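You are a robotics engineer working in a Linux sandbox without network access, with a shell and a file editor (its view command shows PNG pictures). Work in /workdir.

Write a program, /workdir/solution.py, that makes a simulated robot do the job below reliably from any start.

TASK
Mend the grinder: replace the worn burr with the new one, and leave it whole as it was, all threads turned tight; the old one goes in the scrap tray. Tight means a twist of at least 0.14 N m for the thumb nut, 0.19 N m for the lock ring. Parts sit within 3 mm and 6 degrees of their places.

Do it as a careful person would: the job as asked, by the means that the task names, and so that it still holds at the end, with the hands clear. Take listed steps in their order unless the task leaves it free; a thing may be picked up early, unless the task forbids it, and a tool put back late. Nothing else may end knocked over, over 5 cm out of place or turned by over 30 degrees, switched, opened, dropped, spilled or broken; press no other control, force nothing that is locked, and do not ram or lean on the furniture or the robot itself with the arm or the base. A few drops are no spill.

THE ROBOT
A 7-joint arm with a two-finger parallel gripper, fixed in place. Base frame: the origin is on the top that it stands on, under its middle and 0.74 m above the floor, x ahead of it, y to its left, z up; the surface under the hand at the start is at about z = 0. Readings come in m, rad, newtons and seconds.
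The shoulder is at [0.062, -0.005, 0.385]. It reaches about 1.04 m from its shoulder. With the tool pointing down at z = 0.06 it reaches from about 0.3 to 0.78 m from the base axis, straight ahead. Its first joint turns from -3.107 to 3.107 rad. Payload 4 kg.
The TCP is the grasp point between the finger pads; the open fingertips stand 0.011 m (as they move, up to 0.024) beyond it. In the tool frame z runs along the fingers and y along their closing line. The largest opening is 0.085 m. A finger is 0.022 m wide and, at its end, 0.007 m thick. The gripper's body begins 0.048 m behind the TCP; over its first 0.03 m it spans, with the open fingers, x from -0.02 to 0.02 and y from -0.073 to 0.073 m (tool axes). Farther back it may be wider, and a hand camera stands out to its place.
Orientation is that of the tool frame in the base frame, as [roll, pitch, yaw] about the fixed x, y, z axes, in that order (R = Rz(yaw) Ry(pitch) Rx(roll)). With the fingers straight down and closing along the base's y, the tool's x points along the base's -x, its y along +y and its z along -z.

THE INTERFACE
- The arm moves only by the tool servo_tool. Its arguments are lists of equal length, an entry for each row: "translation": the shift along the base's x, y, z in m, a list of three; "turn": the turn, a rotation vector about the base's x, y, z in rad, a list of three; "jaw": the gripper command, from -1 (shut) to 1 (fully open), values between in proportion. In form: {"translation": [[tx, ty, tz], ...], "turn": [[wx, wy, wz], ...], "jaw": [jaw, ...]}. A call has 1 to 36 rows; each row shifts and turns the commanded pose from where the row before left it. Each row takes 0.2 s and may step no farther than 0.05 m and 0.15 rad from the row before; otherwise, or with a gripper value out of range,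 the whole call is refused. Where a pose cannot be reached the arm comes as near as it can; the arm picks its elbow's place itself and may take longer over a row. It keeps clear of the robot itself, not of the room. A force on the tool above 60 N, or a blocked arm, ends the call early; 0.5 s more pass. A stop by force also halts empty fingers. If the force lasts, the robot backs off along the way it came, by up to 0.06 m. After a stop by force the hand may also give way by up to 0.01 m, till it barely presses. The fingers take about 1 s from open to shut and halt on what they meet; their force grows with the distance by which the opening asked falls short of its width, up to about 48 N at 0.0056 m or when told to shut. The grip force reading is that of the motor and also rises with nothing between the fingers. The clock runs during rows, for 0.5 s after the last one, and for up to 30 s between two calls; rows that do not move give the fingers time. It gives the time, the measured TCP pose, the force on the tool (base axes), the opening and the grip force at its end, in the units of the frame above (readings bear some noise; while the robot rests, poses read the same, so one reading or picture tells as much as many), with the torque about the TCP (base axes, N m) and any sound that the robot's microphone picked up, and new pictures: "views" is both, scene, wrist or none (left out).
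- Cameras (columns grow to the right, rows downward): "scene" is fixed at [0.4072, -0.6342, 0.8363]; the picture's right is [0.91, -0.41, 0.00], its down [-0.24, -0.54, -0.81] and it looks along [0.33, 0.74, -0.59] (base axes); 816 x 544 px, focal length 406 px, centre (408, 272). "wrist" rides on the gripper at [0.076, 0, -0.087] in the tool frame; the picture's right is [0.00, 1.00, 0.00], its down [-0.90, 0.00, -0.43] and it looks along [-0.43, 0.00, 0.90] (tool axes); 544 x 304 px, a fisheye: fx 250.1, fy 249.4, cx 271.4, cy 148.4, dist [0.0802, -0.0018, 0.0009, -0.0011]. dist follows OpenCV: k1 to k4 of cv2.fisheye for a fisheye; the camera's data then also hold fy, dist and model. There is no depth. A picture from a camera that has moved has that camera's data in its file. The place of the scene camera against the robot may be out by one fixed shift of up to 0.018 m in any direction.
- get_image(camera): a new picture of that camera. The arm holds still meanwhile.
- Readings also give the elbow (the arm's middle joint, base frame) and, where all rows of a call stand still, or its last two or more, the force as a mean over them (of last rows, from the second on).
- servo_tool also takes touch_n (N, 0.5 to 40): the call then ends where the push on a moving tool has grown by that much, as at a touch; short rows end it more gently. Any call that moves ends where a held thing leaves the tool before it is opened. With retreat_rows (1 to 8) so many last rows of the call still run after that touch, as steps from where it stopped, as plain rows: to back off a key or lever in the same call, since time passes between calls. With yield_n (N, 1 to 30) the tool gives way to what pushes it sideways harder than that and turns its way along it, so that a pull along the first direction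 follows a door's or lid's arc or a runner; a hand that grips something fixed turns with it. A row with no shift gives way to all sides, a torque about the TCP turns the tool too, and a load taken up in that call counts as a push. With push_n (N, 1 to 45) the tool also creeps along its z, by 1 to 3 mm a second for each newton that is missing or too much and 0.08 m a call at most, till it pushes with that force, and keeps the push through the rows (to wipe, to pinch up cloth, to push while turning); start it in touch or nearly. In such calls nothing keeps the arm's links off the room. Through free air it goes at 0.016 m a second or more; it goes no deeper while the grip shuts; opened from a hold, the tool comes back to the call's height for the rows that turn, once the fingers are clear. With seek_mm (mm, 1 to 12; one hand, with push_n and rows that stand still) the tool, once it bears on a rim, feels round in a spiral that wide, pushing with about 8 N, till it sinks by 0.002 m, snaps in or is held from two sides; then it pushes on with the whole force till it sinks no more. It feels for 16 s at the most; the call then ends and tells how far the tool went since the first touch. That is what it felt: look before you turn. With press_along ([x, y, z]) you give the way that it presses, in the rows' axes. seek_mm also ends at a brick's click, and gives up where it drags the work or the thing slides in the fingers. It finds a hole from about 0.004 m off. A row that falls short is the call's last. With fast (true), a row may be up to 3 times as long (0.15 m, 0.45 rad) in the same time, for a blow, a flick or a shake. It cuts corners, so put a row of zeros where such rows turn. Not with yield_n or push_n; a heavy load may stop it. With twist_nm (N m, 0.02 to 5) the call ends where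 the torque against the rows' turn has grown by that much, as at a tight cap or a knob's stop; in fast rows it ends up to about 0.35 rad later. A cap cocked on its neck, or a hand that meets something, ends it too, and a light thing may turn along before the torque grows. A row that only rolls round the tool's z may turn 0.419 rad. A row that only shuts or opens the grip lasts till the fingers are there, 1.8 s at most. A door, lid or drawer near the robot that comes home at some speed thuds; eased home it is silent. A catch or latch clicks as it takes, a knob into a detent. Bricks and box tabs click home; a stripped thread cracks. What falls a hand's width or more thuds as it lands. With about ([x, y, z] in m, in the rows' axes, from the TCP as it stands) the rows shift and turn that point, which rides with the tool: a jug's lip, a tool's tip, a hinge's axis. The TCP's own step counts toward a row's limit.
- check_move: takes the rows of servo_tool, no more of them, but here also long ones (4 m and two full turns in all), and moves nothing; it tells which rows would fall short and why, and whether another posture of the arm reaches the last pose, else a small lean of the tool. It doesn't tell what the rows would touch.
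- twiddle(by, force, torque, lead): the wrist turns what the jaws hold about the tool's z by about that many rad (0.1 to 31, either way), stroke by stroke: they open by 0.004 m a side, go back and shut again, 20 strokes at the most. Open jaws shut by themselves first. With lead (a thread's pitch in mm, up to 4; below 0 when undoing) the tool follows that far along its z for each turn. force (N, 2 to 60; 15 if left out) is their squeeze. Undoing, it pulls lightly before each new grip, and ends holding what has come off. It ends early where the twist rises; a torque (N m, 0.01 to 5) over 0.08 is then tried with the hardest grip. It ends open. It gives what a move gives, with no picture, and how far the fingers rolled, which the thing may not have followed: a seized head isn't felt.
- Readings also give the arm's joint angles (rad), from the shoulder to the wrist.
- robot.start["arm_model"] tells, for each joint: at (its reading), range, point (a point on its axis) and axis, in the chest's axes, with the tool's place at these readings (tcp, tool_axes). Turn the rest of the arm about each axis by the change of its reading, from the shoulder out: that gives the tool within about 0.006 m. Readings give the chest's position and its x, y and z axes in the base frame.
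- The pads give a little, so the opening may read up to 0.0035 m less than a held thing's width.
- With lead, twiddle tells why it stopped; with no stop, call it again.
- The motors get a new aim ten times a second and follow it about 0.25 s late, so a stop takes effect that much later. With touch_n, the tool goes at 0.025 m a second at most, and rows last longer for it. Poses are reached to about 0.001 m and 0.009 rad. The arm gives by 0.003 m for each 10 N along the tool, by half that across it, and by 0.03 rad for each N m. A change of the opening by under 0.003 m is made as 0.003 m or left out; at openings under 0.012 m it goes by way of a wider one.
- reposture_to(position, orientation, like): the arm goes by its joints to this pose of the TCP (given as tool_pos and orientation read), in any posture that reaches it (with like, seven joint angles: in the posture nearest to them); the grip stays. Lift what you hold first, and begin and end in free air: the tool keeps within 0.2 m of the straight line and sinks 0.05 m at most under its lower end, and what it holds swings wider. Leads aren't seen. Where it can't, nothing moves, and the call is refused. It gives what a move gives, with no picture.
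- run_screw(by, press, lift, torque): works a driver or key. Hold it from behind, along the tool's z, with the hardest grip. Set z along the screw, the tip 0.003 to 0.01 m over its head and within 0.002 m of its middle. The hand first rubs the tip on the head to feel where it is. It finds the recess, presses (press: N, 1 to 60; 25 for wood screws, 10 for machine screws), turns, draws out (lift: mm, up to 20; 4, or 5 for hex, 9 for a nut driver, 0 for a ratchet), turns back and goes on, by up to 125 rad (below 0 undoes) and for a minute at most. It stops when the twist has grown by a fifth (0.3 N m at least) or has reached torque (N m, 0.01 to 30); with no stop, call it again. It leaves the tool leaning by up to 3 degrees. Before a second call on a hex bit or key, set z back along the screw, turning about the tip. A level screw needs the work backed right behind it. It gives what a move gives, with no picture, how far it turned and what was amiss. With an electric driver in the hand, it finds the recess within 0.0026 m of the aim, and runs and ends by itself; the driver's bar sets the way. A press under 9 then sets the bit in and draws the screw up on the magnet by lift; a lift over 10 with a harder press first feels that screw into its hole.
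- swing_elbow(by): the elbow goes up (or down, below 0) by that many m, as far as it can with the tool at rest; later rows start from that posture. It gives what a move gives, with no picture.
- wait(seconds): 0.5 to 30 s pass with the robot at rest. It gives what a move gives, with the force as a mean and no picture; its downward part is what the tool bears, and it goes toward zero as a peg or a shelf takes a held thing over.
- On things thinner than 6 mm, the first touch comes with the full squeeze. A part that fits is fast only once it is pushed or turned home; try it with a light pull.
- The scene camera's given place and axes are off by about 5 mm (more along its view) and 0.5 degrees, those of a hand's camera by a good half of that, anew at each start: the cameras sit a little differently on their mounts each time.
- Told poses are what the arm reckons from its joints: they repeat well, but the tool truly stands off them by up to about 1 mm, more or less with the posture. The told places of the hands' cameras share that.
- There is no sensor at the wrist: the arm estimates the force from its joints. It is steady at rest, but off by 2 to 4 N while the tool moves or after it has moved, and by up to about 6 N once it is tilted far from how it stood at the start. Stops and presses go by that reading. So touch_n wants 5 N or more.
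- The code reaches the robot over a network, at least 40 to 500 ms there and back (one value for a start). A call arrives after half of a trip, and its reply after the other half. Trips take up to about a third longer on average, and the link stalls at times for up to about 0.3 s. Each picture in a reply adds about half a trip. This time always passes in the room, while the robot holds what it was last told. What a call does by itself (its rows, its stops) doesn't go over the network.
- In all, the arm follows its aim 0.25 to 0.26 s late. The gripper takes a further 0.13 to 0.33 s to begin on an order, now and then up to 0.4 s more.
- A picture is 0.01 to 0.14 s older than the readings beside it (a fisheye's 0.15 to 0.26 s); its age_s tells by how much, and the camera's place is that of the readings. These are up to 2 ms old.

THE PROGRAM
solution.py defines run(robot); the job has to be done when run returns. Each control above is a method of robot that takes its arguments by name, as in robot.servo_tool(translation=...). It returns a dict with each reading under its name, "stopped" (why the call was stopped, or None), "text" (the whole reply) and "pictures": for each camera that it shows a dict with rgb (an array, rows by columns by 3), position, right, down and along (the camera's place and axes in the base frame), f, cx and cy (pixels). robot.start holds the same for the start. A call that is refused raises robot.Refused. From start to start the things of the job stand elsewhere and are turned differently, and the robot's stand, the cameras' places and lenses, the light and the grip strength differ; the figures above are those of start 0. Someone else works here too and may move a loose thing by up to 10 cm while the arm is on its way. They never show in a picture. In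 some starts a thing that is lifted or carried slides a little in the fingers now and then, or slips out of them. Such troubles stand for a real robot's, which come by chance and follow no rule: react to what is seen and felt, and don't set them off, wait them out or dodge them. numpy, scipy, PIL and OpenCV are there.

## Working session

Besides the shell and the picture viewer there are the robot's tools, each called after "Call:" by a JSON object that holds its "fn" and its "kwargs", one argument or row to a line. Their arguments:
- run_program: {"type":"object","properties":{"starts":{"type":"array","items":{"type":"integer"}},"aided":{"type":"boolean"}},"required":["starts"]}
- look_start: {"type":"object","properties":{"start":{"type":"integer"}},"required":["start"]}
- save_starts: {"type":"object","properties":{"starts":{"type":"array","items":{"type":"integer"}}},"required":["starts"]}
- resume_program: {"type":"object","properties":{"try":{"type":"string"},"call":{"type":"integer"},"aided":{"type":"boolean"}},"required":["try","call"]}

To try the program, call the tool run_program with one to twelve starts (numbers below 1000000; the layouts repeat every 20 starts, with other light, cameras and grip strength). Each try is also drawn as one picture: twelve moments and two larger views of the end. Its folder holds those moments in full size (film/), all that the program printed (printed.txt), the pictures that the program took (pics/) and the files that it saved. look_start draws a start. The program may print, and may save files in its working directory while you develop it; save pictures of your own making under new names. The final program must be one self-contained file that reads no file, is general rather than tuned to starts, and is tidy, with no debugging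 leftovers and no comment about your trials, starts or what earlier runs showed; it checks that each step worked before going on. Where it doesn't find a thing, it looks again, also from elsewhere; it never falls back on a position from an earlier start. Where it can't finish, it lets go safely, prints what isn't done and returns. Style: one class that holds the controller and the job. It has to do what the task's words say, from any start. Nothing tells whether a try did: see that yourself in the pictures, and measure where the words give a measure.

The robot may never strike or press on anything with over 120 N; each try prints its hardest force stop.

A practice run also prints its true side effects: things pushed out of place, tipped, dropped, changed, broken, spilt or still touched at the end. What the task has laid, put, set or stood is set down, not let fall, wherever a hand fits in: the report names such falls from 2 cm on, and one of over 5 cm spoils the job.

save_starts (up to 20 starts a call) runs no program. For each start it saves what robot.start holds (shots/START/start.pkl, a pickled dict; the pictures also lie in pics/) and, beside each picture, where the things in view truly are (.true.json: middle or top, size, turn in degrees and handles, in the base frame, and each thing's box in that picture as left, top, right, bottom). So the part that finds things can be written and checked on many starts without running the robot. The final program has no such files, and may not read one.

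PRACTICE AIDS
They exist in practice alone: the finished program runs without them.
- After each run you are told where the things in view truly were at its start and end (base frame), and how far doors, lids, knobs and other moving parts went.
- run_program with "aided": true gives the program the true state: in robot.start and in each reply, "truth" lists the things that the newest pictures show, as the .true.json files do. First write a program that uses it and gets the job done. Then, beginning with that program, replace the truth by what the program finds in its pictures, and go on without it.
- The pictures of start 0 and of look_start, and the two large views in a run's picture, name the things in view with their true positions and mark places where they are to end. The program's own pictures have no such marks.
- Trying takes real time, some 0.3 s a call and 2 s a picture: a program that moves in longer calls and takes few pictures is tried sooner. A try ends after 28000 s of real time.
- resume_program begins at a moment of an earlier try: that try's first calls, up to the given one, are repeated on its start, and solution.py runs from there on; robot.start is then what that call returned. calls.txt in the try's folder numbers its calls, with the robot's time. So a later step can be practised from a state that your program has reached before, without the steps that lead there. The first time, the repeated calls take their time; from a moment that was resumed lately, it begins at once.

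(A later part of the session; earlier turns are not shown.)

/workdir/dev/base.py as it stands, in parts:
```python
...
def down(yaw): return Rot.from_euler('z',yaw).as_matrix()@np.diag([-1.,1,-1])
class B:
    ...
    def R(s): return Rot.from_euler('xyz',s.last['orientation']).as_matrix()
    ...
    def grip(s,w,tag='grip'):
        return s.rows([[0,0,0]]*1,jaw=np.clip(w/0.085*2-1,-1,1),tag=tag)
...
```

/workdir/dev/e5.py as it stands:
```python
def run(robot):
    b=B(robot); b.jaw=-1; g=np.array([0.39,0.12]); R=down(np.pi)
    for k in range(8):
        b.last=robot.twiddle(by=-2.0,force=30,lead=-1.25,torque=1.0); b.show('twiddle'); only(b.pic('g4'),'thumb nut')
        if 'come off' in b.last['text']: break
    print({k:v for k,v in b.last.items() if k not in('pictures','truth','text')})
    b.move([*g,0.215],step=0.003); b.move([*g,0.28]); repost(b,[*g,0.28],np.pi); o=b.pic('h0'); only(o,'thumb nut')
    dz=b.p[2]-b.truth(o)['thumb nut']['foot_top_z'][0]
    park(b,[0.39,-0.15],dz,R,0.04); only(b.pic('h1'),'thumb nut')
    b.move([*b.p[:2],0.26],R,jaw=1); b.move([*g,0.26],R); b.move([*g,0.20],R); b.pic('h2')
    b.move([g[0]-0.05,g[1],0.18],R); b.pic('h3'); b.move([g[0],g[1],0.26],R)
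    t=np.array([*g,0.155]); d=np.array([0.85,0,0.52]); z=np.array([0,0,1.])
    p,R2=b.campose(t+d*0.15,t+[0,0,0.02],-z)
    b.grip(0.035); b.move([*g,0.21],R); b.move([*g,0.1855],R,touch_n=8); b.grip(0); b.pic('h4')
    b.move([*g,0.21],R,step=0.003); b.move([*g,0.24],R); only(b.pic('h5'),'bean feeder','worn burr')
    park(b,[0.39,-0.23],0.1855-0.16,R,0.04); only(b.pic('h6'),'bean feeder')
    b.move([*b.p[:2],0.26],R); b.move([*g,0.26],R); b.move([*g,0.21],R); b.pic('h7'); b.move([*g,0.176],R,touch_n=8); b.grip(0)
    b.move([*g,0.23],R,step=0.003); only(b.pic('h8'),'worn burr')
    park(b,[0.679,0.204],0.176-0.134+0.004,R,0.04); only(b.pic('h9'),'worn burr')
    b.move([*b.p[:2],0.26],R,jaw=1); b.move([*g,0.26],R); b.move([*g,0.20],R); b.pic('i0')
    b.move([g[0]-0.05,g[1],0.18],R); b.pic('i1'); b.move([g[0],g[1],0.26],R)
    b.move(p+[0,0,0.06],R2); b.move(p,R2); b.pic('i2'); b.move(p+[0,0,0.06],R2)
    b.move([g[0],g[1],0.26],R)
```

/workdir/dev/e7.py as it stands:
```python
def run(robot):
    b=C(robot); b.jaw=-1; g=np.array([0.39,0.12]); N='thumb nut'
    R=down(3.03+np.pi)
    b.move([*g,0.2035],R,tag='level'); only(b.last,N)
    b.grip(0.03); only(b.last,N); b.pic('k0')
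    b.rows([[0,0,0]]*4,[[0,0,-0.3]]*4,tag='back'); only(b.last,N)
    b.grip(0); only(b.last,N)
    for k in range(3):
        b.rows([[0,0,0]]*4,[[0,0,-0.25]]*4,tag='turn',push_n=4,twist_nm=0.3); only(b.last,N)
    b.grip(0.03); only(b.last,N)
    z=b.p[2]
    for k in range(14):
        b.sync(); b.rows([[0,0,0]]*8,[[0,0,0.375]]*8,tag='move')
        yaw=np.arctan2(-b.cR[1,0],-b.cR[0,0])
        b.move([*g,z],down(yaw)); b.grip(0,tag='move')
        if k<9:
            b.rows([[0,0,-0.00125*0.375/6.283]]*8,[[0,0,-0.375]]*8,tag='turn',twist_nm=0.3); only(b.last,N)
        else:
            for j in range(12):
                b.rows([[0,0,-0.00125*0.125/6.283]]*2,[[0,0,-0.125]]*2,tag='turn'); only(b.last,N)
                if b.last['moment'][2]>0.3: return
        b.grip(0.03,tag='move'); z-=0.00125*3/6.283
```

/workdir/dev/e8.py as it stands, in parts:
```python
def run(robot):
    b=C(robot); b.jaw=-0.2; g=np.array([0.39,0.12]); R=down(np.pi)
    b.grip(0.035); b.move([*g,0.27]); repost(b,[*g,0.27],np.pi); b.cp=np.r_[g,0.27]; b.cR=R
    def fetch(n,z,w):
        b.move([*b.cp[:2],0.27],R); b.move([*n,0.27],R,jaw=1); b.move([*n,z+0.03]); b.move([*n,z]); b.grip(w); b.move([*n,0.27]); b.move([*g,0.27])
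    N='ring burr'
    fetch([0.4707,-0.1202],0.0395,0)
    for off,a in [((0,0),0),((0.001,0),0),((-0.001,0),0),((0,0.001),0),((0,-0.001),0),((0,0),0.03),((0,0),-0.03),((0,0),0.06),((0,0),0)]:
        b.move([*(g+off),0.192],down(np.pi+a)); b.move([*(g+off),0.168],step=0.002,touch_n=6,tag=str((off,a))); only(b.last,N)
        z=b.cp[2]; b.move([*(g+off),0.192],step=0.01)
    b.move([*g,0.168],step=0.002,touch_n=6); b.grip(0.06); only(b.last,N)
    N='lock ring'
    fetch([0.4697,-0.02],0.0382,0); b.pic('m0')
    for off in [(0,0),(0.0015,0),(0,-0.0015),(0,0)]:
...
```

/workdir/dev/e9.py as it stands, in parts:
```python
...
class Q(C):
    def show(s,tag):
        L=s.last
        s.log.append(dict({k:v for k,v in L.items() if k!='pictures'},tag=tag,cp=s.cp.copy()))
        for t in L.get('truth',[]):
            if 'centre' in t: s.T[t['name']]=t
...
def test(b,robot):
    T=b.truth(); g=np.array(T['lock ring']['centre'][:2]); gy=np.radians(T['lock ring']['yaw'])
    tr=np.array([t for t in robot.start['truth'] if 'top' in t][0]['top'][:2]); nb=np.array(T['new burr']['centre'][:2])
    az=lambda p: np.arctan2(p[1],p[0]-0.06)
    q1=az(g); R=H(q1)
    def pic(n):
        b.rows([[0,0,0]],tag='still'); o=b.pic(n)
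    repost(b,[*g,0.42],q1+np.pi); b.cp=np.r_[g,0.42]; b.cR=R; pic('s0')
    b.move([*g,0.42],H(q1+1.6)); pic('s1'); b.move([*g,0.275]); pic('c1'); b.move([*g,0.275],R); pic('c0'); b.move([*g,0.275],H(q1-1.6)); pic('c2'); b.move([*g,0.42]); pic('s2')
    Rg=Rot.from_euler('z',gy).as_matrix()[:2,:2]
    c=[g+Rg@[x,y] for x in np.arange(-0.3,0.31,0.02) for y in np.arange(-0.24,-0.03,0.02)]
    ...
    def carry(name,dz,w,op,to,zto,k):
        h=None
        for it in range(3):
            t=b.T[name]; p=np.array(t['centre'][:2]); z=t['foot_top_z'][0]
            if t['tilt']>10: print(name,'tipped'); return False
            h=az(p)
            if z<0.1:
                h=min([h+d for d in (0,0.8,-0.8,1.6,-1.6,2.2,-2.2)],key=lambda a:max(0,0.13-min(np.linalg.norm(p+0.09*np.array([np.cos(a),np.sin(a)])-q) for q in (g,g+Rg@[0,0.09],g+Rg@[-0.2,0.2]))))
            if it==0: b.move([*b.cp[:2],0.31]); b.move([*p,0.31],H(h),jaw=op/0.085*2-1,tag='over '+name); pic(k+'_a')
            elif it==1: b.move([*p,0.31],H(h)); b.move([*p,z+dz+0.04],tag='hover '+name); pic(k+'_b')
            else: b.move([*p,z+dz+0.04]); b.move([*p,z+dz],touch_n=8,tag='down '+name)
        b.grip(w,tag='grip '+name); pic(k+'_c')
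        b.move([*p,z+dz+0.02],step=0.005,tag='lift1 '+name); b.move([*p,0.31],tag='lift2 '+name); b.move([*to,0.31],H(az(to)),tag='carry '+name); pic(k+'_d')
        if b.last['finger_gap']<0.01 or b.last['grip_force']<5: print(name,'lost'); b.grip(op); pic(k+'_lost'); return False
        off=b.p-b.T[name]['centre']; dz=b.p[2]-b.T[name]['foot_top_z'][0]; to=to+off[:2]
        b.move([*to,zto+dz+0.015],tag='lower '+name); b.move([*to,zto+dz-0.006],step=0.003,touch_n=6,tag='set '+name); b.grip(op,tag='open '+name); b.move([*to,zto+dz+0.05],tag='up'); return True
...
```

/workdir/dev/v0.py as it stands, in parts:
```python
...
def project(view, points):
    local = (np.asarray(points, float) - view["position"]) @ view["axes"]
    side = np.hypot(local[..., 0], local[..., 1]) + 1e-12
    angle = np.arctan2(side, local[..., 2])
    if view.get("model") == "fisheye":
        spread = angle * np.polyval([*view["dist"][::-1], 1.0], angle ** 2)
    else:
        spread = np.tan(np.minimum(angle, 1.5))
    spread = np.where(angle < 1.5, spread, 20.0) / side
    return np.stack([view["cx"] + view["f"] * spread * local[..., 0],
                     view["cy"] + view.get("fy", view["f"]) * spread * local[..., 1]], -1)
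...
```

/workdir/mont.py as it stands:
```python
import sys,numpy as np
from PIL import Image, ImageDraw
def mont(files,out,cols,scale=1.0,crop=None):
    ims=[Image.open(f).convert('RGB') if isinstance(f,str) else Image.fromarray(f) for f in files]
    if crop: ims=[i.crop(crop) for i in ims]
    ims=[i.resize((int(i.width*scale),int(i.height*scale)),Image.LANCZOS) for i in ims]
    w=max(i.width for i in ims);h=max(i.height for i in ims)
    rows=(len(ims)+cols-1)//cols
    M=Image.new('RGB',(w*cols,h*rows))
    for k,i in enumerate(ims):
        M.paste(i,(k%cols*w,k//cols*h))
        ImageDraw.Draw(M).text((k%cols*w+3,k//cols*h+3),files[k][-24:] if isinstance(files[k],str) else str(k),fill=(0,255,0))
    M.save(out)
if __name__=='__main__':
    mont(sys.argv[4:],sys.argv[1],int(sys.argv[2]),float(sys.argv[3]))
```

View /workdir/v/a.png

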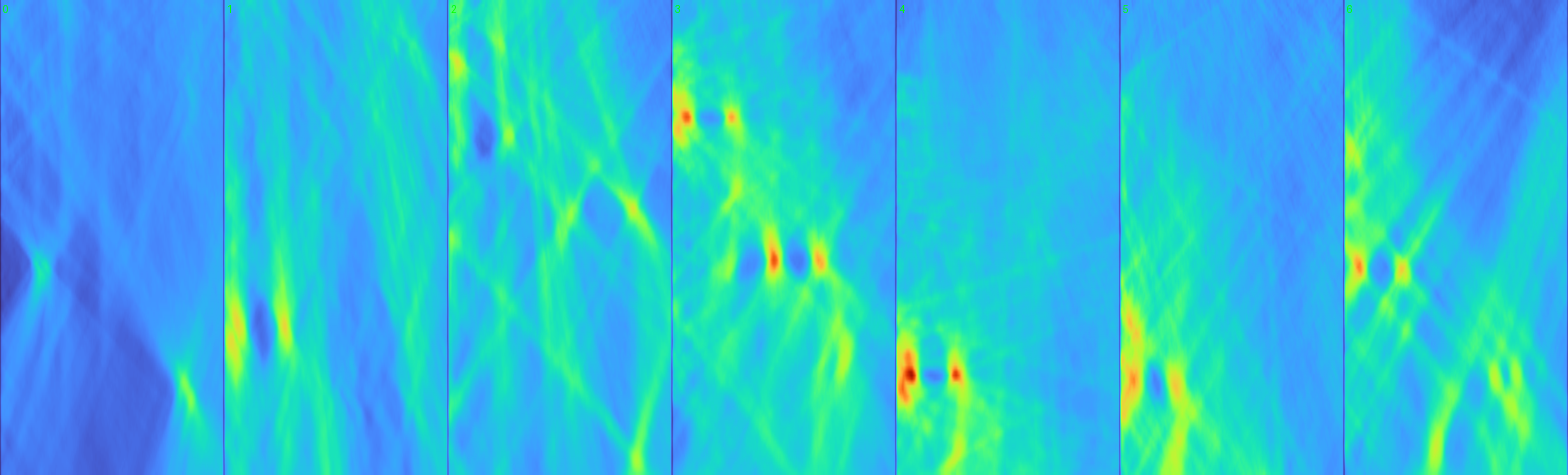

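```bash
cd /workdir
cat > dev/p1.py <<'E'
"""Change the burr of a bench coffee grinder: strip it, scrap the worn burr, build it up again."""
from types import SimpleNamespace

import cv2
import numpy as np
from scipy import ndimage, optimize
from scipy.spatial.transform import Rotation


def part(name, seat, height, radius, width, hold, rims, entry, rest=None, pitch=0.0, torque=0.0, squeeze=0.0):
    """One part of the grinder; lengths are in m.

    seat, entry, rest: height of its foot when fitted, where it first meets its guide, and where it
    stops before it is screwed down. width, squeeze: the opening that holds it and the one asked.
    hold: height of the TCP over its foot in the grip. rims: its circular edges, (radius, height).
    pitch (mm) and torque (N m) belong to its thread.
    """
    return SimpleNamespace(name=name, seat=seat, height=height, radius=radius, width=width, hold=hold, rims=rims,
                           entry=entry, rest=rest or seat, pitch=pitch, torque=torque, squeeze=squeeze,
                           opening=min(width + 0.026, 0.085))


BURR_RIMS = [(0.0102, 0.026), (0.0041, 0.026)]
LID = part("lid", 0.216, 0.028, 0.029, 0.018, 0.039, [(0.0287, 0.0105), (0.0085, 0.0275)], 0.222)
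HOPPER = part("hopper", 0.162, 0.060, 0.0285, 0.0568, 0.056, [(0.028, 0.060)], 0.170, squeeze=0.053)
LOCK_RING = part("lock ring", 0.135, 0.035, 0.0295, 0.0588, 0.037, [(0.0195, 0.035), (0.0285, 0.035)], 0.146,
                 rest=0.139, pitch=2.0, torque=0.35)
RING_BURR = part("ring burr", 0.132, 0.028, 0.026, 0.046, 0.039, [(0.0229, 0.028), (0.0165, 0.028)], 0.146)
NUT = part("thumb nut", 0.169, 0.012, 0.011, 0.0215, 0.026, [(0.0105, 0.012), (0.0042, 0.012)], 0.178,
           rest=0.176, pitch=1.25, torque=0.22)
FEEDER = part("feeder", 0.160, 0.009, 0.011, 0.0204, 0.026, [(0.0041, 0.009), (0.0097, 0.009)], 0.178)
WORN_BURR = part("worn burr", 0.134, 0.026, 0.015, 0.0204, 0.042, BURR_RIMS, 0.178)
NEW_BURR = part("new burr", 0.134, 0.026, 0.015, 0.0204, 0.042, BURR_RIMS, 0.178)

BODY_TOP = 0.13
TAB_RADIUS, TAB_HEIGHT = 0.0248, 0.0135
TRAY_SIZE, TRAY_FLOOR, TRAY_RIM = np.array([0.13, 0.10]), 0.004, 0.025

SHOULDER = np.array([0.06, 0.0, 0.385])
WRIST_TO_TCP, WRIST_REACH = 0.31, (0.262, 0.705)
MAX_ROLL, MAX_OPENING = 2.5, 0.085
SURVEY_HEIGHT, TRAVEL_HEIGHT, SEARCH_HEIGHT = 0.42, 0.33, 0.17
UP = np.array([0.0, 0.0, 1.0])


# Geometry

def wrap(angle, period=2 * np.pi):
    return (angle + period / 2) % period - period / 2


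def unit(angle):
    return np.stack([np.cos(angle), np.sin(angle)], -1)


def length(vectors):
    return np.linalg.norm(vectors, axis=-1)


def ramp(value, low, high):
    return np.clip((value - low) / (high - low), 0.0, 1.0)


def at(places, height):
    """The same x and y at another height."""
    places = np.asarray(places, float)
    return np.concatenate([places[..., :2], np.full(places.shape[:-1] + (1,), height)], -1)


def grid(centre, half, cell):
    steps = np.arange(-round(half / cell), round(half / cell) + 1) * cell
    return np.stack(np.meshgrid(centre[0] + steps, centre[1] + steps), -1)


def box_distance(places, centre, yaw, size):
    """Distance from a turned rectangle, negative inside it."""
    beyond = np.abs((places - centre) @ np.c_[unit(yaw), unit(yaw + np.pi / 2)]) - np.asarray(size) / 2
    return length(np.maximum(beyond, 0)) + np.minimum(beyond.max(-1), 0)


def peaks(places, scores, floor, apart, count):
    """The best places that score over floor and lie apart, as (place, score)."""
    scores, found = np.array(scores, float), []
    while len(found) < count and scores.max() > floor:
        best = np.unravel_index(scores.argmax(), scores.shape)
        found.append((places[best], scores[best]))
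        scores[length(places - places[best]) < apart] = -np.inf
    return found


def bearing(place):
    return np.arctan2(place[1] - SHOULDER[1], place[0] - SHOULDER[0])


def lean_for(position):
    """The least outward lean of the fingers that keeps the wrist within the arm's reach."""
    leans = np.linspace(-0.9, 0.9, 181)
    span = np.hypot(length(position[:2] - SHOULDER[:2]) - WRIST_TO_TCP * np.sin(leans),
                    position[2] - SHOULDER[2] + WRIST_TO_TCP * np.cos(leans))
    return leans[np.argmin(np.abs(leans) + 1e3 * np.abs(span - np.clip(span, *WRIST_REACH)))]


def tool_axes(position, roll):
    """Fingers down, leaning if need be; at roll 0 the camera is on the side away from the base."""
    heading = bearing(position) + roll
    upright = np.c_[at(unit(heading), 0), at(unit(heading - np.pi / 2), 0), -UP]
    hinge = at(unit(bearing(position) - np.pi / 2), 0)
    return Rotation.from_rotvec(hinge * lean_for(position)).as_matrix() @ upright


# Pictures

def make_view(picture):
    view = {key: picture.get(key) for key in ("f", "cx", "cy", "dist", "model")}
    return dict(view, fy=picture.get("fy", picture["f"]), position=np.array(picture["position"], float),
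                axes=np.c_[picture["right"], picture["down"], picture["along"]],
                image=np.asarray(picture["rgb"], np.float32), clear=np.ones(picture["rgb"].shape[:2], np.uint8))


def remounted(view, error):
    """The view with its camera shifted and turned by error, given in the camera's axes."""
    return dict(view, position=view["position"] + view["axes"] @ error[:3],
                axes=view["axes"] @ Rotation.from_rotvec(error[3:]).as_matrix())


def project(view, points):
    local = (np.asarray(points, float) - view["position"]) @ view["axes"]
    side = length(local[..., :2]) + 1e-12
    angle = np.minimum(np.arctan2(side, local[..., 2]), 1.55)
    fisheye = view["model"] == "fisheye"
    spread = angle * np.polyval([*view["dist"][::-1], 1.0], angle ** 2) if fisheye else np.tan(angle)
    return local[..., :2] * (spread / side)[..., None] * [view["f"], view["fy"]] + [view["cx"], view["cy"]]


def sample(view, points):
    """The colours at a 2-D array of points, and which of them the camera can see."""
    pixels = project(view, points).astype(np.float32)
    colour = cv2.remap(view["image"], pixels, None, cv2.INTER_CUBIC, borderMode=cv2.BORDER_REPLICATE)
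    return np.maximum(colour, 0), cv2.remap(view["clear"], pixels, None, cv2.INTER_NEAREST) > 0


def masked(view, solids):
    """The view without the pixels that convex solids, given by their corners, cover."""
    clear = view["clear"].copy()
    for corners in solids:
        cv2.fillConvexPoly(clear, cv2.convexHull(project(view, corners).round().astype(np.int32)), 0)
    return dict(view, clear=clear)


def finger_solids(gap):
    """Corners of the fingers and their links in the tool frame."""
    tip, half = np.interp(gap, [0.03, 0.06, 0.085], [0.024, 0.02, 0.011]), gap / 2 - 0.0005
    finger = [(half, tip), (half + 0.011, tip), (half + 0.02, tip - 0.04), (half, tip - 0.07)]
    links = [(half + 0.002, tip - 0.044), (half + 0.03, tip - 0.044), (0.08, -0.05), (0.08, -0.08), (half, -0.08)]
    return [np.array([(x, side * y, z) for x in (-width, width) for y, z in profile])
            for side in (-1, 1) for profile, width in ((finger, 0.012), (links, 0.017))]


def pixel_size(view, point):
    return length(view["position"] - point) / view["f"]


def hues(colour):
    """Log ratios of red to green and of green to blue, which shade hardly changes."""
    shade = np.log(colour + 12.0)
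    return shade[..., 0] - shade[..., 1], shade[..., 1] - shade[..., 2]


def redness(colour):
    warm, yellow = hues(colour)
    return ramp(warm - 0.7 * np.maximum(yellow, 0), 0.3, 0.6)


def rim_scores(view, near, half, rims):
    """For the places of a grid round near, how well a part's rims would follow edges there (up to 1)."""
    cell = 0.8 * pixel_size(view, near + UP * rims[0][1])
    pad = int(max(radius for radius, _ in rims) / cell) + 4
    places = grid(near, (round(half / cell) + pad) * cell, cell)
    spokes = grid((0, 0), pad * cell, cell) @ [1, 1j]
    total = 0.0
    for radius, height in rims:
        colour, seen = sample(view, at(places, near[2] + height))
        shade = cv2.GaussianBlur(np.log(colour + 25.0), (0, 0), 0.7)
        slope = cv2.Sobel(shade, -1, 1, 0, scale=0.125) + 1j * cv2.Sobel(shade, -1, 0, 1, scale=0.125)
        edge = (slope ** 2).mean(2) / ((np.abs(slope) ** 2).mean(2) + 0.02 ** 2) * seen
        band = np.exp(-0.5 * ((np.abs(spokes) - radius) / (0.6 * cell)) ** 2)
        band /= band.sum()
        ring = band * np.exp(2j * np.angle(spokes))
        match = cv2.filter2D(edge.real, -1, ring.real) + cv2.filter2D(edge.imag, -1, ring.imag)
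        total = total + match / np.maximum(cv2.filter2D(seen.astype(float), -1, band), 0.7)
    return places[pad:-pad, pad:-pad], total[pad:-pad, pad:-pad] / len(rims)


def rim_edges(view, centre, radius, reach):
    """Along spokes of a circle: the spokes, how far outside it the nearest edge lies, and its weight."""
    spokes = unit(np.linspace(0, 2 * np.pi, int(np.clip(radius * 6000, 40, 120)), endpoint=False))
    offsets, step = np.linspace(-1.3 * reach, 1.3 * reach, 33, retstep=True)
    colour, seen = sample(view, centre + at(spokes[:, None] * (radius + offsets)[:, None], 0))
    pixel = pixel_size(view, centre) / step
    slope = length(ndimage.gaussian_filter1d(colour, 0.5 * pixel, 1, order=1, mode="nearest")) * pixel
    inner = slope[:, 1:-1]
    crests = inner * (inner >= slope[:, :-2]) * (inner > slope[:, 2:]) * np.exp(-(offsets[1:-1] / reach) ** 2)
    best = crests.argmax(1) + 1
    before, top, after = (slope[np.arange(len(spokes)), best + k] for k in (-1, 0, 1))
    between = np.clip(0.5 * (after - before) / np.maximum(2 * top - before - after, 1e-6), -1, 1)
    weight = top ** 2 / (top ** 2 + 12.0 ** 2) * seen.all(1) * (crests.max(1) > 0)
    return spokes, offsets[best] + step * between, weight


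def fit_rims(view, foot, rims):
    """Refine a part's foot to a fraction of a pixel; also gives how much larger each rim looks."""
    foot, growth = np.array(foot, float), np.zeros(len(rims))
    for reach in (0.002, 0.0012, 0.0012):
        edges = [rim_edges(view, foot + UP * height, radius + grown, reach)
                 for (radius, height), grown in zip(rims, growth)]
        spokes, misses, weights = (np.concatenate(column) for column in zip(*edges))
        rows = np.c_[spokes, np.repeat(np.eye(len(rims)), [len(edge[1]) for edge in edges], axis=0)]
        change = np.zeros(rows.shape[1])
        for scale in np.array([2.0, 1.0, 0.6, 0.4, 0.4]) * pixel_size(view, foot):
            trusted = rows.T * weights / (1 + ((misses - rows @ change) / scale) ** 2) ** 2
            change = np.linalg.solve(trusted @ rows + 0.2 * np.eye(len(change)), trusted @ misses)
        foot[:2] += change[:2]
        growth = np.clip(growth + change[2:], -0.0015, 0.0015)
    return foot, growth


def locate(view, near, half, rims):
    """The foot of the part that fits best within half of near, at near's height, and its score."""
    places, scores = rim_scores(view, near, half, rims)
    place, score = peaks(places, scores, -np.inf, half, 1)[0]
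    return fit_rims(view, at(place, near[2]), rims)[0], score


def red_spots(view):
    """Places within reach where something as large and red as the grinder's body shows, best first."""
    places = grid(SHOULDER, 0.8, 0.005)
    colour, seen = sample(view, at(places, BODY_TOP - 0.02))
    in_reach = np.abs(length(places - SHOULDER[:2]) - 0.5) < 0.3
    amount = cv2.GaussianBlur(redness(colour) * seen * in_reach, (0, 0), 6)
    return [place for place, _ in peaks(places, amount, 0.2, 0.18, 3)]


def column_direction(views, axis):
    """The direction from the grinder's axis to its red column, and how surely that stands out (up to 1)."""
    angles = np.radians(np.arange(360))
    points = at(axis[:2] + unit(angles)[:, None] * np.linspace(0.08, 0.115, 15)[:, None], BODY_TOP - 0.004)
    red = np.min([np.where(seen, redness(colour), 2) for colour, seen in (sample(v, points) for v in views)], 0)
    red = np.where(red > 1, 0, red).mean(1)
    contrast = 2 * ndimage.uniform_filter1d(red, 45, mode="wrap") - 2 * ndimage.uniform_filter1d(red, 91, mode="wrap")
    rough = angles[contrast.argmax()]
    aside = wrap(angles - rough)
    return rough + np.average(aside, weights=red * (np.abs(aside) < 0.62) + 1e-9), contrast.max()


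def tab_direction(view, foot):
    """The direction of the ring burr's two red tabs, and how red they show (up to 1)."""
    angles = np.radians(np.arange(0, 360, 0.5))
    radii = TAB_RADIUS + np.linspace(-0.0008, 0.0008, 5)
    colour, seen = sample(view, foot + at(unit(angles)[:, None] * radii[:, None], TAB_HEIGHT))
    near_side = unit(angles) @ (view["position"] - foot)[:2] > -0.015
    red = (redness(colour) * seen).mean(1) * near_side
    amount = ndimage.uniform_filter1d(red, 31, mode="wrap")
    rough = angles[amount.argmax()]
    aside = wrap(angles - rough)
    return rough + np.average(aside, weights=red * (np.abs(aside) < 0.3) + 1e-9), amount.max()


def wood_tone(views, centre):
    """The table's colour as this camera sees it."""
    points = at(grid(centre, 0.25, 0.005), 0)
    return np.median(np.vstack([colour[seen] for colour, seen in (sample(v, points) for v in views)]), 0)


def tints(colour, wood):
    """How much redder and how much yellower than the table a colour is."""
    return [hue - plain for hue, plain in zip(hues(colour), hues(wood))]


def paleness(colour, wood):
    """About 0 for a colour as rich as the table's, about 1 for white, grey and steel."""
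    return -sum(tints(colour, wood)) / sum(hues(wood))


def yellowness(colour, wood):
    warm, yellow = tints(colour, wood)
    return ramp(yellow - 2.0 * warm, 0.3, 0.5)


def is_wood(colour, wood):
    return ((paleness(colour, wood) < 0.45) & (tints(colour, wood)[0] < 0.25) & (yellowness(colour, wood) < 0.3)
            & (colour[..., 0] > 0.3 * wood[0]))


def locate_tray(views, near, half, wood):
    """The middle of the yellow tray within half of near, its yaw, and its score (up to 1)."""
    cell = 0.004
    places = grid(near, half + 0.09, cell)
    samples = [sample(view, at(places, TRAY_RIM - 0.005)) for view in views]
    votes = sum((2 * yellowness(colour, wood) - 1) * seen for colour, seen in samples)
    votes = (votes / np.maximum(sum(seen for _, seen in samples), 1)).astype(np.float32)
    fits = []
    for yaw in np.radians(np.arange(0, 180, 6)):
        outside = box_distance(grid((0, 0), 0.1, cell), 0, yaw, TRAY_SIZE)
        wall, around = (outside < 0) & (outside > -0.012), (outside > 0) & (outside < 0.014)
        scores = cv2.filter2D(votes, -1, wall / wall.sum() - around / around.sum(), borderType=cv2.BORDER_CONSTANT)
        place, score = peaks(places, scores / 2, -np.inf, cell, 1)[0]
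        fits.append((place, yaw, score))
    return max(fits, key=lambda fit: fit[2])


def pale_spots(views, places, height, wood):
    """For the places of a 4 mm grid, how much a small pale face at that height stands out in the views."""
    total, count = 0.0, 0.0
    for colour, seen in (sample(view, at(places, height)) for view in views):
        pale = cv2.GaussianBlur(paleness(colour, wood).astype(np.float32), (0, 0), 1.0)
        apart = length(grid((0, 0), 7, 1))
        around = cv2.dilate(pale, ((apart > 5.5) & (apart < 7.5)).astype(np.uint8))
        seen = ndimage.binary_erosion(seen, iterations=3)
        total, count = total + np.clip(pale - around, 0, 0.3) * seen, count + seen
    return total / np.maximum(count, 1.5)
E
cat > dev/tl.py <<'E'
import pickle,glob,sys
sys.path.insert(0,'/workdir/dev'); sys.path.insert(0,'/workdir')
from p1 import *
from mont import mont
np.set_printoptions(precision=2,suppress=True,linewidth=220)
def load(f,gap=.085):
    P=pickle.load(open(f,'rb')); v=make_view(P); R=Rotation.from_euler('xyz',P['orientation']).as_matrix()
    v=masked(v,[P['tool_pos']+c@R.T for c in finger_solids(gap)])
    v['T']={t['name']:dict(t,centre=t.get('centre',t.get('top'))) for t in P.get('truth') or []}; v['tcp']=np.array(P['tool_pos']); v['tool']=R
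    return v
def u8(a): return np.uint8(np.clip(a,0,255))
E
cat > t3.py <<'E'
from dev.tl import *
import time
L=[]
for s in (1,2,3,5,7,8,10,12,13,14,17,19):
    V=[load(f'runs/010_start{s}/{n}.pkl') for n in ('s0','s1','s2')]
    T={}; [T.update(P['T']) for P in V]; t0=time.time()
    g=np.array(T['lock ring']['centre'][:2]); gy=np.radians(T['lock ring']['yaw']); tr=T['scrap tray']['centre'][:2]; nb=T['new burr']['centre'][:2]
    wood=wood_tone(V,g); d,c=column_direction(V,g); p,y,sc=locate_tray(V,g,.45,wood)
    pl=grid(g,.5,.004); W=np.any([is_wood(c_,wood)&m for c_,m in (sample(v,at(pl,0)) for v in V)],0)
    ps=pale_spots(V,pl,.026,wood)*(box_distance(pl,g+unit(d)*.04,d,(.19,.13))>0)
    print(s,'yaw %.3f %.2f'%(wrap(d-gy-np.pi/2),c),'tray',(p-tr)*1000,round(sc,2),'burr',[(round(float(b),2),round(length(a-nb)*1000)) for a,b in peaks(pl,ps,0,.03,3)],round(time.time()-t0,1))
    c_,m=sample(V[2],at(pl,0)); L.append(u8(np.where(W[...,None],c_*m[...,None]*.7+60,[0,0,255]))[::-1])
mont(L,'v/a.png',4,1.6)
E
python3 t3.py
```

```text
1 yaw -0.008 0.91 tray [-2.  3.] 0.73 burr [(0.3, 6), (0.25, 284), (0.19, 252)] 0.3
2 yaw 0.022 0.89 tray [-8. -4.] 0.67 burr [(0.3, 4), (0.24, 211), (0.17, 217)] 0.3
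3 yaw -0.000 0.90 tray [-5. -1.] 0.86 burr [(0.3, 7), (0.24, 252), (0.18, 231)] 0.3
5 yaw -0.026 0.90 tray [-3. -4.] 0.64 burr [(0.3, 4), (0.2, 272), (0.18, 184)] 0.3
7 yaw -0.001 0.88 tray [1. 3.] 0.79 burr [(0.3, 6), (0.26, 222), (0.2, 105)] 0.3
8 yaw 0.011 0.90 tray [-6.  2.] 0.76 burr [(0.3, 9), (0.27, 203), (0.2, 81)] 0.3
10 yaw -0.001 0.89 tray [1. 2.] 0.77 burr [(0.24, 321), (0.23, 3), (0.18, 395)] 0.3
12 yaw 0.007 0.90 tray [-2. -2.] 0.71 burr [(0.3, 4), (0.21, 231), (0.2, 132)] 0.3
13 yaw 0.004 0.88 tray [-2.  0.] 0.83 burr [(0.3, 8), (0.27, 242), (0.2, 153)] 0.3
14 yaw 0.038 0.91 tray [0. 4.] 0.69 burr [(0.28, 1), (0.17, 244), (0.12, 284)] 0.3
17 yaw -0.004 0.89 tray [1. 0.] 0.79 burr [(0.3, 8), (0.25, 281), (0.21, 242)] 0.3
19 yaw 0.009 0.91 tray [ 2. -6.] 0.68 burr [(0.3, 4), (0.18, 314), (0.15, 239)] 0.3
```

View /workdir/v/a.png

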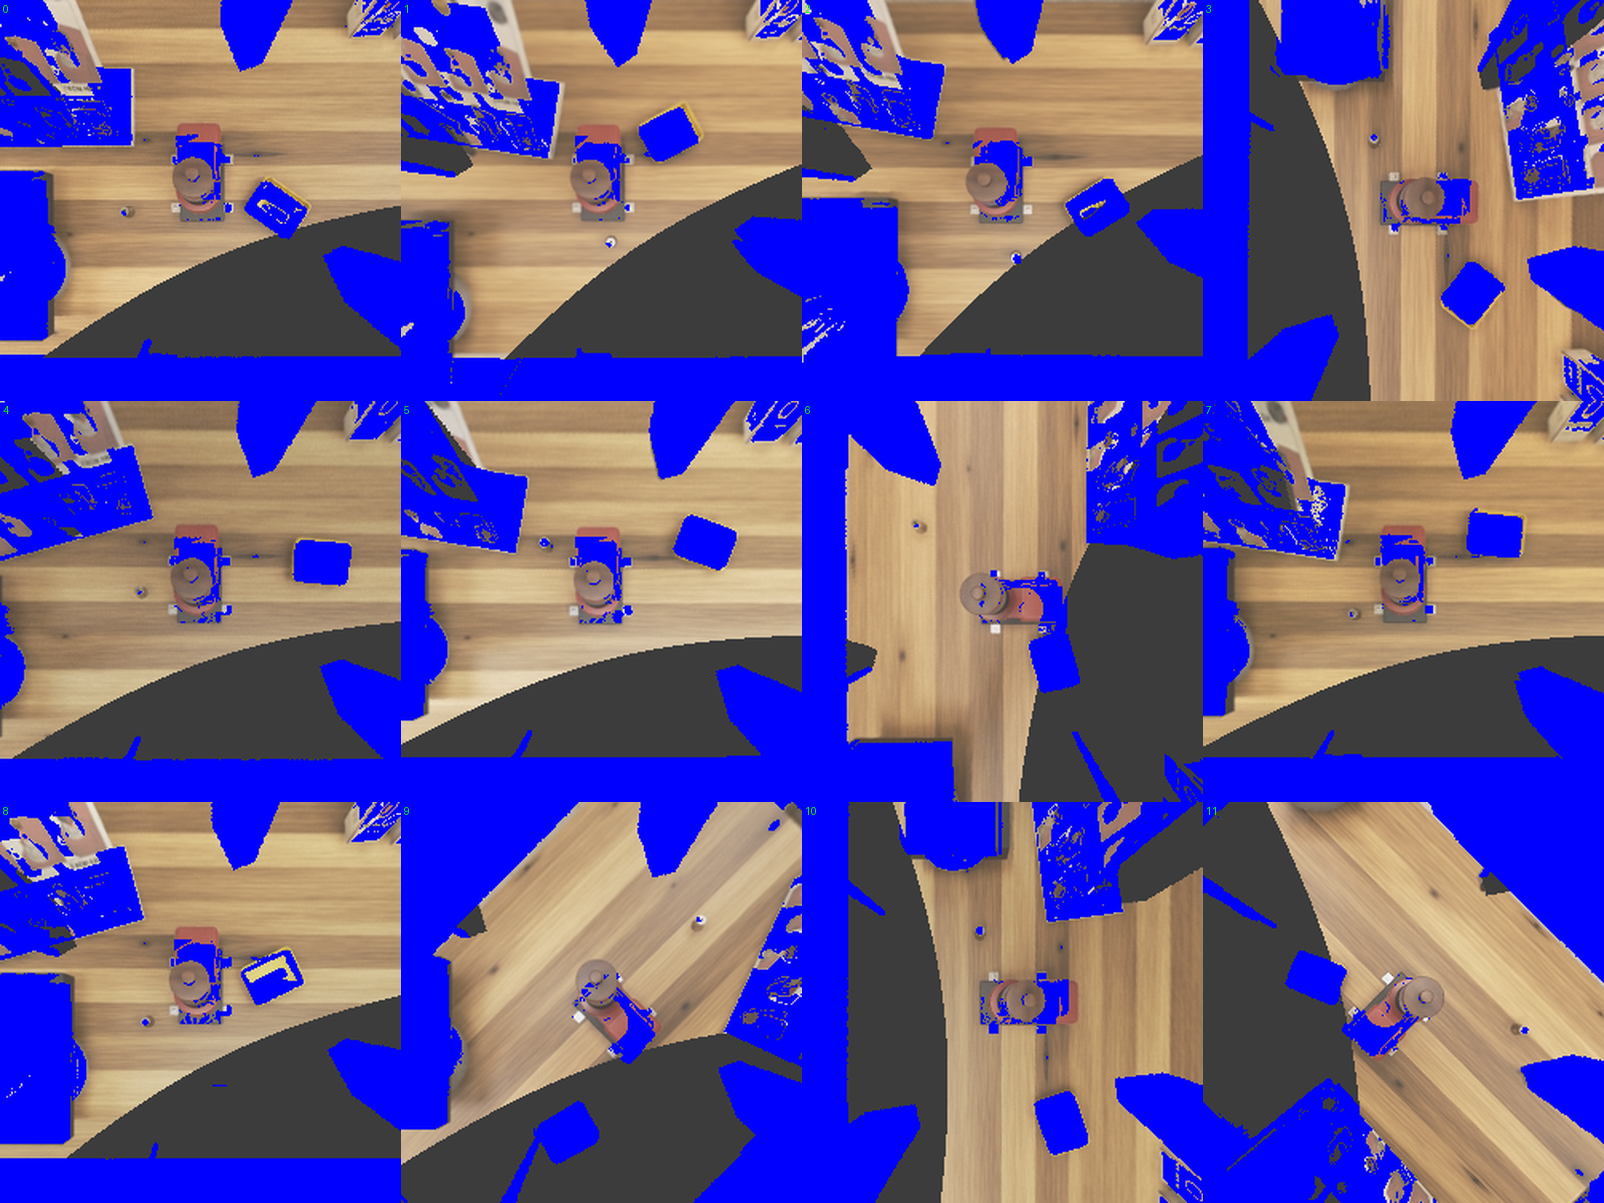

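```bash
cd /workdir && python3 - <<'E'
s=open('dev/p1.py').read()
s=s.replace('''        pale = cv2.GaussianBlur(paleness(colour, wood).astype(np.float32), (0, 0), 1.0)
''','''        lighter = np.log((colour[..., 2] + 12) / (ndimage.median_filter(colour[..., 2], 11) + 12))
        pale = cv2.GaussianBlur(paleness(colour, wood) + 2 * np.minimum(lighter, 0.1), (0, 0), 1.0)
''').replace("np.clip(pale - around, 0, 0.3)","np.clip(pale - around, 0, 0.5)")
open('dev/p1.py','w').write(s)
E
python3 t3.py
cat > dev/p2.py <<'E'


# The controller and the job

class Mender:
    """Drives the arm through the job. A step that cannot be finished raises RuntimeError."""

    def __init__(self, robot):
        self.robot = robot
        self.mount = None                # the camera's told place and axes in the tool frame
        self.mount_error = np.zeros(6)   # how far the camera truly is from there
        self.bias = np.zeros(3)          # of the position readings against the camera's told place
        self.axis = self.column = self.slots = self.wood = self.tray = None
        self.table = self.room = None    # a grid over the table, and its distance from anything in the way
        self.lying = {}                  # name -> foot of each loose part on the table
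        self.cluttered = []              # places that turned out not to be free
        self.held = None
        self.grasp = None                # foot of the held part in the tool frame
        self.tab = 0.0                   # direction of the held ring burr's tabs against the hand's heading
        self.view = None
        self.accept(robot.start)
        self.jaw = self.gap
        self.aim, self.aim_axes = self.position, self.axes

    # Readings and motion

    def accept(self, reply):
        """Take over a reply's readings. A hand picture gives the steadiest pose."""
        self.reply, self.gap = reply, reply["finger_gap"]
        self.position = np.array(reply["tool_pos"]) + self.bias
        self.axes = Rotation.from_euler("xyz", reply["orientation"]).as_matrix()
        picture = (reply.get("pictures") or {}).get("wrist")
        if picture is not None:
            told = make_view(picture)
            if self.mount is not None:
                self.axes = told["axes"] @ self.mount[1].T
                self.position = told["position"] - self.axes @ self.mount[0]
            told["clear"] = np.pad(told["clear"][2:-24, 14:-14], ((2, 24), (14, 14)))
            fingers = [self.position + corners @ self.axes.T for corners in finger_solids(self.gap)]
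            self.view = masked(remounted(told, self.mount_error), fingers)
            self.view.update(told=dict(told, clear=self.view["clear"]), reply=reply)

    @property
    def heading(self):
        return np.arctan2(self.axes[1, 0], self.axes[0, 0])

    @property
    def roll(self):
        return wrap(self.heading - bearing(self.position))

    @property
    def foot(self):
        return self.position + self.axes @ self.grasp

    def follow(self, poses, look=False, **options):
        """Lead the commanded pose through poses, one a row. Returns why it stopped short, or None."""
        poses = list(poses) + [poses[-1]] * (2 if look else 0)
        while poses:
            batch, poses = poses[:36], poses[36:]
            path = [(self.aim, self.aim_axes)] + batch
            self.accept(self.robot.servo_tool(
                translation=[(b[0] - a[0]).tolist() for a, b in zip(path, batch)],
                turn=[Rotation.from_matrix(b[1] @ a[1].T).as_rotvec().round(7).tolist() for a, b in zip(path, batch)],
                jaw=[float(np.clip(2 * self.jaw / MAX_OPENING - 1, -1, 1))] * len(batch),
                views="wrist" if look and not poses else "none", **options))
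            self.aim, self.aim_axes = batch[-1]
            stop = self.reply["stopped"] or ("out of reach" if "out of reach" in self.reply["text"] else None)
            if stop:
                if "on the row's line" in self.reply["text"]:
                    nearest = min(path, key=lambda pose: length(pose[0] - self.position))
                    self.aim, self.aim_axes = at(nearest[0], self.position[2]), nearest[1]
                else:
                    self.aim, self.aim_axes = self.position, self.axes
                if look:
                    self.look()
                return stop
        return None

    def line(self, position, axes=None, step=0.03):
        """Poses along a straight line from the commanded one."""
        turn = np.zeros(3) if axes is None else Rotation.from_matrix(axes @ self.aim_axes.T).as_rotvec()
        rows = int(np.ceil(max(length(position - self.aim) / step, length(turn) / 0.14, 1)))
        return [(self.aim + (position - self.aim) * share, Rotation.from_rotvec(turn * share).as_matrix() @ self.aim_axes)
                for share in np.arange(1, rows + 1) / rows]

    def move(self, position, axes=None, step=0.03, **options):
        return self.follow(self.line(position, axes, step), **options)

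    def shift(self, by, step=0.03, **options):
        return self.move(self.aim + by, step=step, **options)

    def look(self):
        self.accept(self.robot.servo_tool(translation=[[0, 0, 0]], turn=[[0, 0, 0]], views="wrist",
                                          jaw=[float(np.clip(2 * self.jaw / MAX_OPENING - 1, -1, 1))]))
        return self.view

    def set_jaw(self, opening, look=False):
        self.jaw = opening
        self.follow([(self.aim, self.aim_axes)], look=look)

    def rise(self, height=TRAVEL_HEIGHT):
        if self.aim[2] < height - 0.005:
            above = at(self.aim, height)
            return self.move(above, tool_axes(above, self.roll))
        return None

    def travel(self, position, roll, look=False):
        """Go up, round the base to above position and down to it. False if a held part was lost."""
        height = max(position[2], TRAVEL_HEIGHT)
        stop = self.rise()
        if not stop:
            ends = [np.array([bearing(p), length(p[:2] - SHOULDER[:2]), p[2], r])
                    for p, r in ((self.aim, self.roll), (at(position, height), roll))]
            change = ends[1] - ends[0]
            turn = abs(change[0] + change[3]) + 2 * abs(lean_for(at(position, height)) - lean_for(self.aim))
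            rows = int(max(length(change[:3] * [0.8, 1, 1]) / 0.03, turn / 0.12)) + 1
            poses = []
            for angle, radius, z, rolled in np.linspace(*ends, rows + 1)[1:]:
                point = at(SHOULDER[:2] + radius * unit(angle), z)
                poses.append((point, tool_axes(point, rolled)))
            stop = self.follow(poses, look=look and position[2] == height)
        if not stop and position[2] < height:
            stop = self.move(position, tool_axes(position, roll), look=look)
        if self.held and not self.holding():
            return False
        if stop and stop != "out of reach":
            raise RuntimeError(f"the arm was stopped on its way ({stop})")
        return True

    def reposture(self, position, roll):
        """Go to a pose with the elbow up and the wrist in the middle of its range."""
        axes = tool_axes(position, roll)
        try:
            self.accept(self.robot.reposture_to(
                position=position.tolist(), orientation=Rotation.from_matrix(axes).as_euler("xyz").tolist(),
                like=[float(bearing(position)), 0.5, 0.0, 1.8, 0.0, 0.85, float(roll)]))
            self.aim, self.aim_axes = position, axes
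        except self.robot.Refused:
            self.travel(position, roll)

    def holding(self):
        """Whether the part is still between the fingers."""
        if self.held and abs(self.gap - self.held.width) > 0.0028:
            self.held = None
        return self.held is not None

    def lower(self, foot_height, step):
        """Lower the held part till its foot is at that height; true if it touched before."""
        return bool(self.shift(UP * (foot_height - self.foot[2]), step, touch_n=6))

    def release(self):
        """Open the fingers and draw them up clear of the part."""
        self.set_jaw(self.held.opening)
        self.held = None
        self.shift(UP * 0.03, 0.015, look=True)

    # Getting to know the bench

    def find_grinder(self):
        """Go over red things, then along the whole table, till the lid shows on a red body."""
        scene = make_view(self.robot.start["pictures"]["scene"])
        guesses = red_spots(scene) + red_spots(self.view)
        guesses += [SHOULDER[:2] + 0.55 * unit(angle) for angle in np.linspace(-1.8, 1.8, 7)]
        for guess in guesses:
            for _ in range(2):
                self.reposture(at(guess, SURVEY_HEIGHT), 0.0)
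                places, scores = rim_scores(self.look(), at(guess, LID.seat), 0.16, LID.rims)
                for place, _ in peaks(places, scores, 0.35, 0.02, 3):
                    ring = at(place + 0.038 * unit(np.linspace(0, 2 * np.pi, 60))[None], BODY_TOP)
                    if redness(sample(self.view, ring)[0]).mean() > 0.2:
                        return place
                nearby = [spot for spot in red_spots(self.view) if length(spot - guess) < 0.3]
                if not nearby:
                    break
                guess = nearby[0] + 0.04 * unit(bearing(nearby[0]))
        raise RuntimeError("the grinder was not found")

    def calibrate(self, views, target, search):
        """Find the camera's mounting error and the grinder's axis from views of a fitted part."""
        top = target.seat + target.rims[0][1]
        spread = np.array([0.004, 0.004, 0.007, 0.006, 0.006, 0.006])

        def misses(state, sightings):
            centre = np.r_[state[6:8], top + state[8]]
            pixels = [project(remounted(told, state[:6]), centre) - pixel for told, pixel in sightings]
            return np.r_[np.ravel(pixels) / 0.25, state[:6] / spread, state[8] / 0.0003]

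        for half in (search, 0.004, 0.002):
            sightings = []
            for view in views:
                seen = remounted(view["told"], self.mount_error)
                foot, score = locate(seen, at(self.axis, target.seat), half, target.rims)
                if score > 0.3:
                    sightings.append((view["told"], project(seen, at(foot, top))))
            if len(sightings) < 3:
                raise RuntimeError(f"the {target.name} does not show on the grinder")
            fit = optimize.least_squares(misses, np.r_[self.mount_error, self.axis, 0], args=(sightings,),
                                         x_scale=0.001, loss="soft_l1")
            self.mount_error, self.axis = fit.x[:6], fit.x[6:8]
        return fit

    def views_round(self, heights):
        """Pictures from over the grinder with the camera on three sides of it, at each of the heights."""
        views = []
        for roll in (0.0, 2.09, -2.09):
            for height in heights:
                position = at(self.axis, height)
                if abs(roll - self.roll) > 3:
                    self.move(position, tool_axes(position, 0.0))
                self.move(position, tool_axes(position, roll), look=True)
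                views.append(self.view)
            heights = heights[::-1]
        return views

    def survey(self):
        """Locate the grinder, calibrate the hand camera and map the table."""
        self.axis = self.find_grinder()
        views = self.views_round([SURVEY_HEIGHT, 0.29])
        told = [view["told"] for view in views]
        positions = np.array([view["reply"]["tool_pos"] for view in views])
        turns = Rotation.from_euler("xyz", [view["reply"]["orientation"] for view in views])
        arms = np.array([camera["position"] for camera in told]) - positions
        place = turns.inv().apply(arms).mean(0)
        self.mount = place, (turns.inv() * Rotation.from_matrix([camera["axes"] for camera in told])).mean().as_matrix()
        self.bias = (arms - turns.apply(place)).mean(0)
        self.calibrate(views, LID, 0.025)

        views = [remounted(camera, self.mount_error) for camera in told]
        self.column, certainty = column_direction(views, self.axis)
        if certainty < 0.3:
            raise RuntimeError("the grinder's body does not show")
        self.slots = self.column + np.pi / 2
        self.wood = wood_tone(views, self.axis)
        self.table = grid(self.axis, 0.52, 0.004)
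        middle, yaw, score = locate_tray(views, self.axis, 0.45, self.wood)
        if score > 0.35:
            self.tray = middle, yaw
        bare = np.any([is_wood(colour, self.wood) & seen for colour, seen in
                       (sample(view, at(self.table, 0)) for view in views)], 0)
        known = (self.from_grinder(self.table) < 0.025) | (self.from_tray(self.table) < 0.015)
        blocked = ndimage.binary_opening(~bare & ~known, iterations=3)
        blocked |= box_distance(self.table, (0.02, 0), 0.0, (0.23, 0.32)) < 0
        self.room = ndimage.distance_transform_edt(np.pad(~blocked[1:-1, 1:-1], 1)) * 0.004
        spots = pale_spots(views, self.table, NEW_BURR.height, self.wood)
        spots *= (self.from_grinder(self.table) > 0.015) & (self.from_tray(self.table) > 0) & (self.room > 0.015)
        self.burr_guesses = [place for place, _ in peaks(self.table, spots, 0.02, 0.08, 4)]

    def from_grinder(self, places):
        return box_distance(places, self.axis + 0.035 * unit(self.column), self.column, (0.2, 0.1))

    def from_tray(self, places):
        return box_distance(places, *self.tray, TRAY_SIZE) if self.tray else np.ones(np.shape(places)[:-1])

    def room_at(self, places):
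        cells = (np.asarray(places)[..., ::-1] - self.table[0, 0, ::-1]) / 0.004
        return ndimage.map_coordinates(self.room, np.moveaxis(np.atleast_2d(cells), -1, 0), order=1)

    def best_roll(self, place, wanted=None):
        """The roll that keeps camera and fingers clear at a place on the table, near a wanted line if any."""
        rolls = np.linspace(-MAX_ROLL, MAX_ROLL, 251)
        ahead, aside = unit(bearing(place) + rolls), unit(bearing(place) + rolls + np.pi / 2)
        others = [foot[:2] for foot in self.lying.values() if length(foot[:2] - place[:2]) > 0.02]
        cost = 0.3 * np.abs(rolls) + 20 * np.abs(lean_for(at(place, 0.04)) * np.sin(rolls))
        if wanted is not None:
            cost += np.abs(wrap(bearing(place) + rolls - wanted, np.pi))
        for x, y, radius in ((0.085, 0, 0.03), (-0.05, 0, 0.025), (0, 0.05, 0.025), (0, -0.05, 0.025)):
            centres = place[:2] + x * ahead + y * aside
            clear = np.minimum(self.room_at(centres), self.from_grinder(centres))
            if y:
                clear = np.min([clear] + [length(centres - other) - 0.01 for other in others], 0)
            cost += 2000 * np.minimum(clear - radius - 0.025, 0) ** 2
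        return rolls[cost.argmin()]

    def free_place(self):
        """A place on bare table, in easy reach and away from everything else."""
        others = [foot[:2] for foot in self.lying.values()] + self.cluttered
        margins = [self.room - 0.11, self.from_grinder(self.table) - 0.11, self.from_tray(self.table) - 0.07,
                   0.15 - np.abs(length(self.table - SHOULDER[:2]) - 0.48)]
        margin = np.min(margins + [length(self.table - other) - 0.11 for other in others], 0)
        place, merit = peaks(self.table, 30 * np.minimum(margin, 0) - length(self.table - self.axis), -np.inf, 1, 1)[0]
        if merit < -1.7:
            raise RuntimeError("there is no free place on the table")
        return place
E
```

```text
1 yaw -0.008 0.91 tray [-2.  3.] 0.73 burr [(0.49, 282), (0.41, 2), (0.35, 252)] 0.5
2 yaw 0.022 0.89 tray [-8. -4.] 0.67 burr [(0.5, 4), (0.46, 207), (0.26, 217)] 0.5
3 yaw -0.000 0.90 tray [-5. -1.] 0.86 burr [(0.5, 7), (0.48, 231), (0.33, 252)] 0.5
5 yaw -0.026 0.90 tray [-3. -4.] 0.64 burr [(0.45, 275), (0.45, 2), (0.3, 225)] 0.6
7 yaw -0.001 0.88 tray [1. 3.] 0.79 burr [(0.5, 222), (0.38, 215), (0.33, 105)] 0.5
8 yaw 0.011 0.90 tray [-6.  2.] 0.76 burr [(0.5, 203), (0.5, 9), (0.33, 81)] 0.5
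10 yaw -0.001 0.89 tray [1. 2.] 0.77 burr [(0.45, 324), (0.34, 220), (0.3, 392)] 0.5
12 yaw 0.007 0.90 tray [-2. -2.] 0.71 burr [(0.5, 4), (0.45, 231), (0.37, 193)] 0.5
13 yaw 0.004 0.88 tray [-2.  0.] 0.83 burr [(0.5, 7), (0.5, 242), (0.33, 153)] 0.5
14 yaw 0.038 0.91 tray [0. 4.] 0.69 burr [(0.33, 246), (0.25, 9), (0.19, 240)] 0.5
17 yaw -0.004 0.89 tray [1. 0.] 0.79 burr [(0.5, 281), (0.5, 7), (0.43, 242)] 0.5
19 yaw 0.009 0.91 tray [ 2. -6.] 0.68 burr [(0.33, 310), (0.22, 235), (0.18, 412)] 0.5
```

```bash
cd /workdir && cat > t4.py <<'E'
from dev.tl import *
L=[]
for s in (1,7,10,14,19):
    V=[load(f'runs/010_start{s}/{n}.pkl') for n in ('s0','s1','s2','c0','c1','c2')]
    T={}; [T.update(P['T']) for P in V]
    g=np.array(T['lock ring']['centre'][:2]); nb=np.array(T['new burr']['centre'][:2])
    wood=wood_tone(V,g); d,c=column_direction(V,g)
    pl=grid(g,.5,.004)
    ps=pale_spots(V[:3],pl,.026,wood)*(box_distance(pl,g+unit(d)*.04,d,(.19,.13))>0)
    bad=[a for a,b in peaks(pl,ps,0,.03,3) if length(a-nb)>.02][0]; print(s,bad-g)
    for p in (nb,bad):
        for v in V:
            c,m=sample(v,at(grid(p,.04,.0006),.026)); L.append(u8(c*m[...,None])[::-1])
mont(L,'v/a.png',12)
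E
python3 t4.py
```

```text
1 [ 0.06 -0.02]
7 [ 0.07 -0.02]
10 [-0.02  0.07]
14 [0.03 0.06]
19 [-0.01 -0.12]
```

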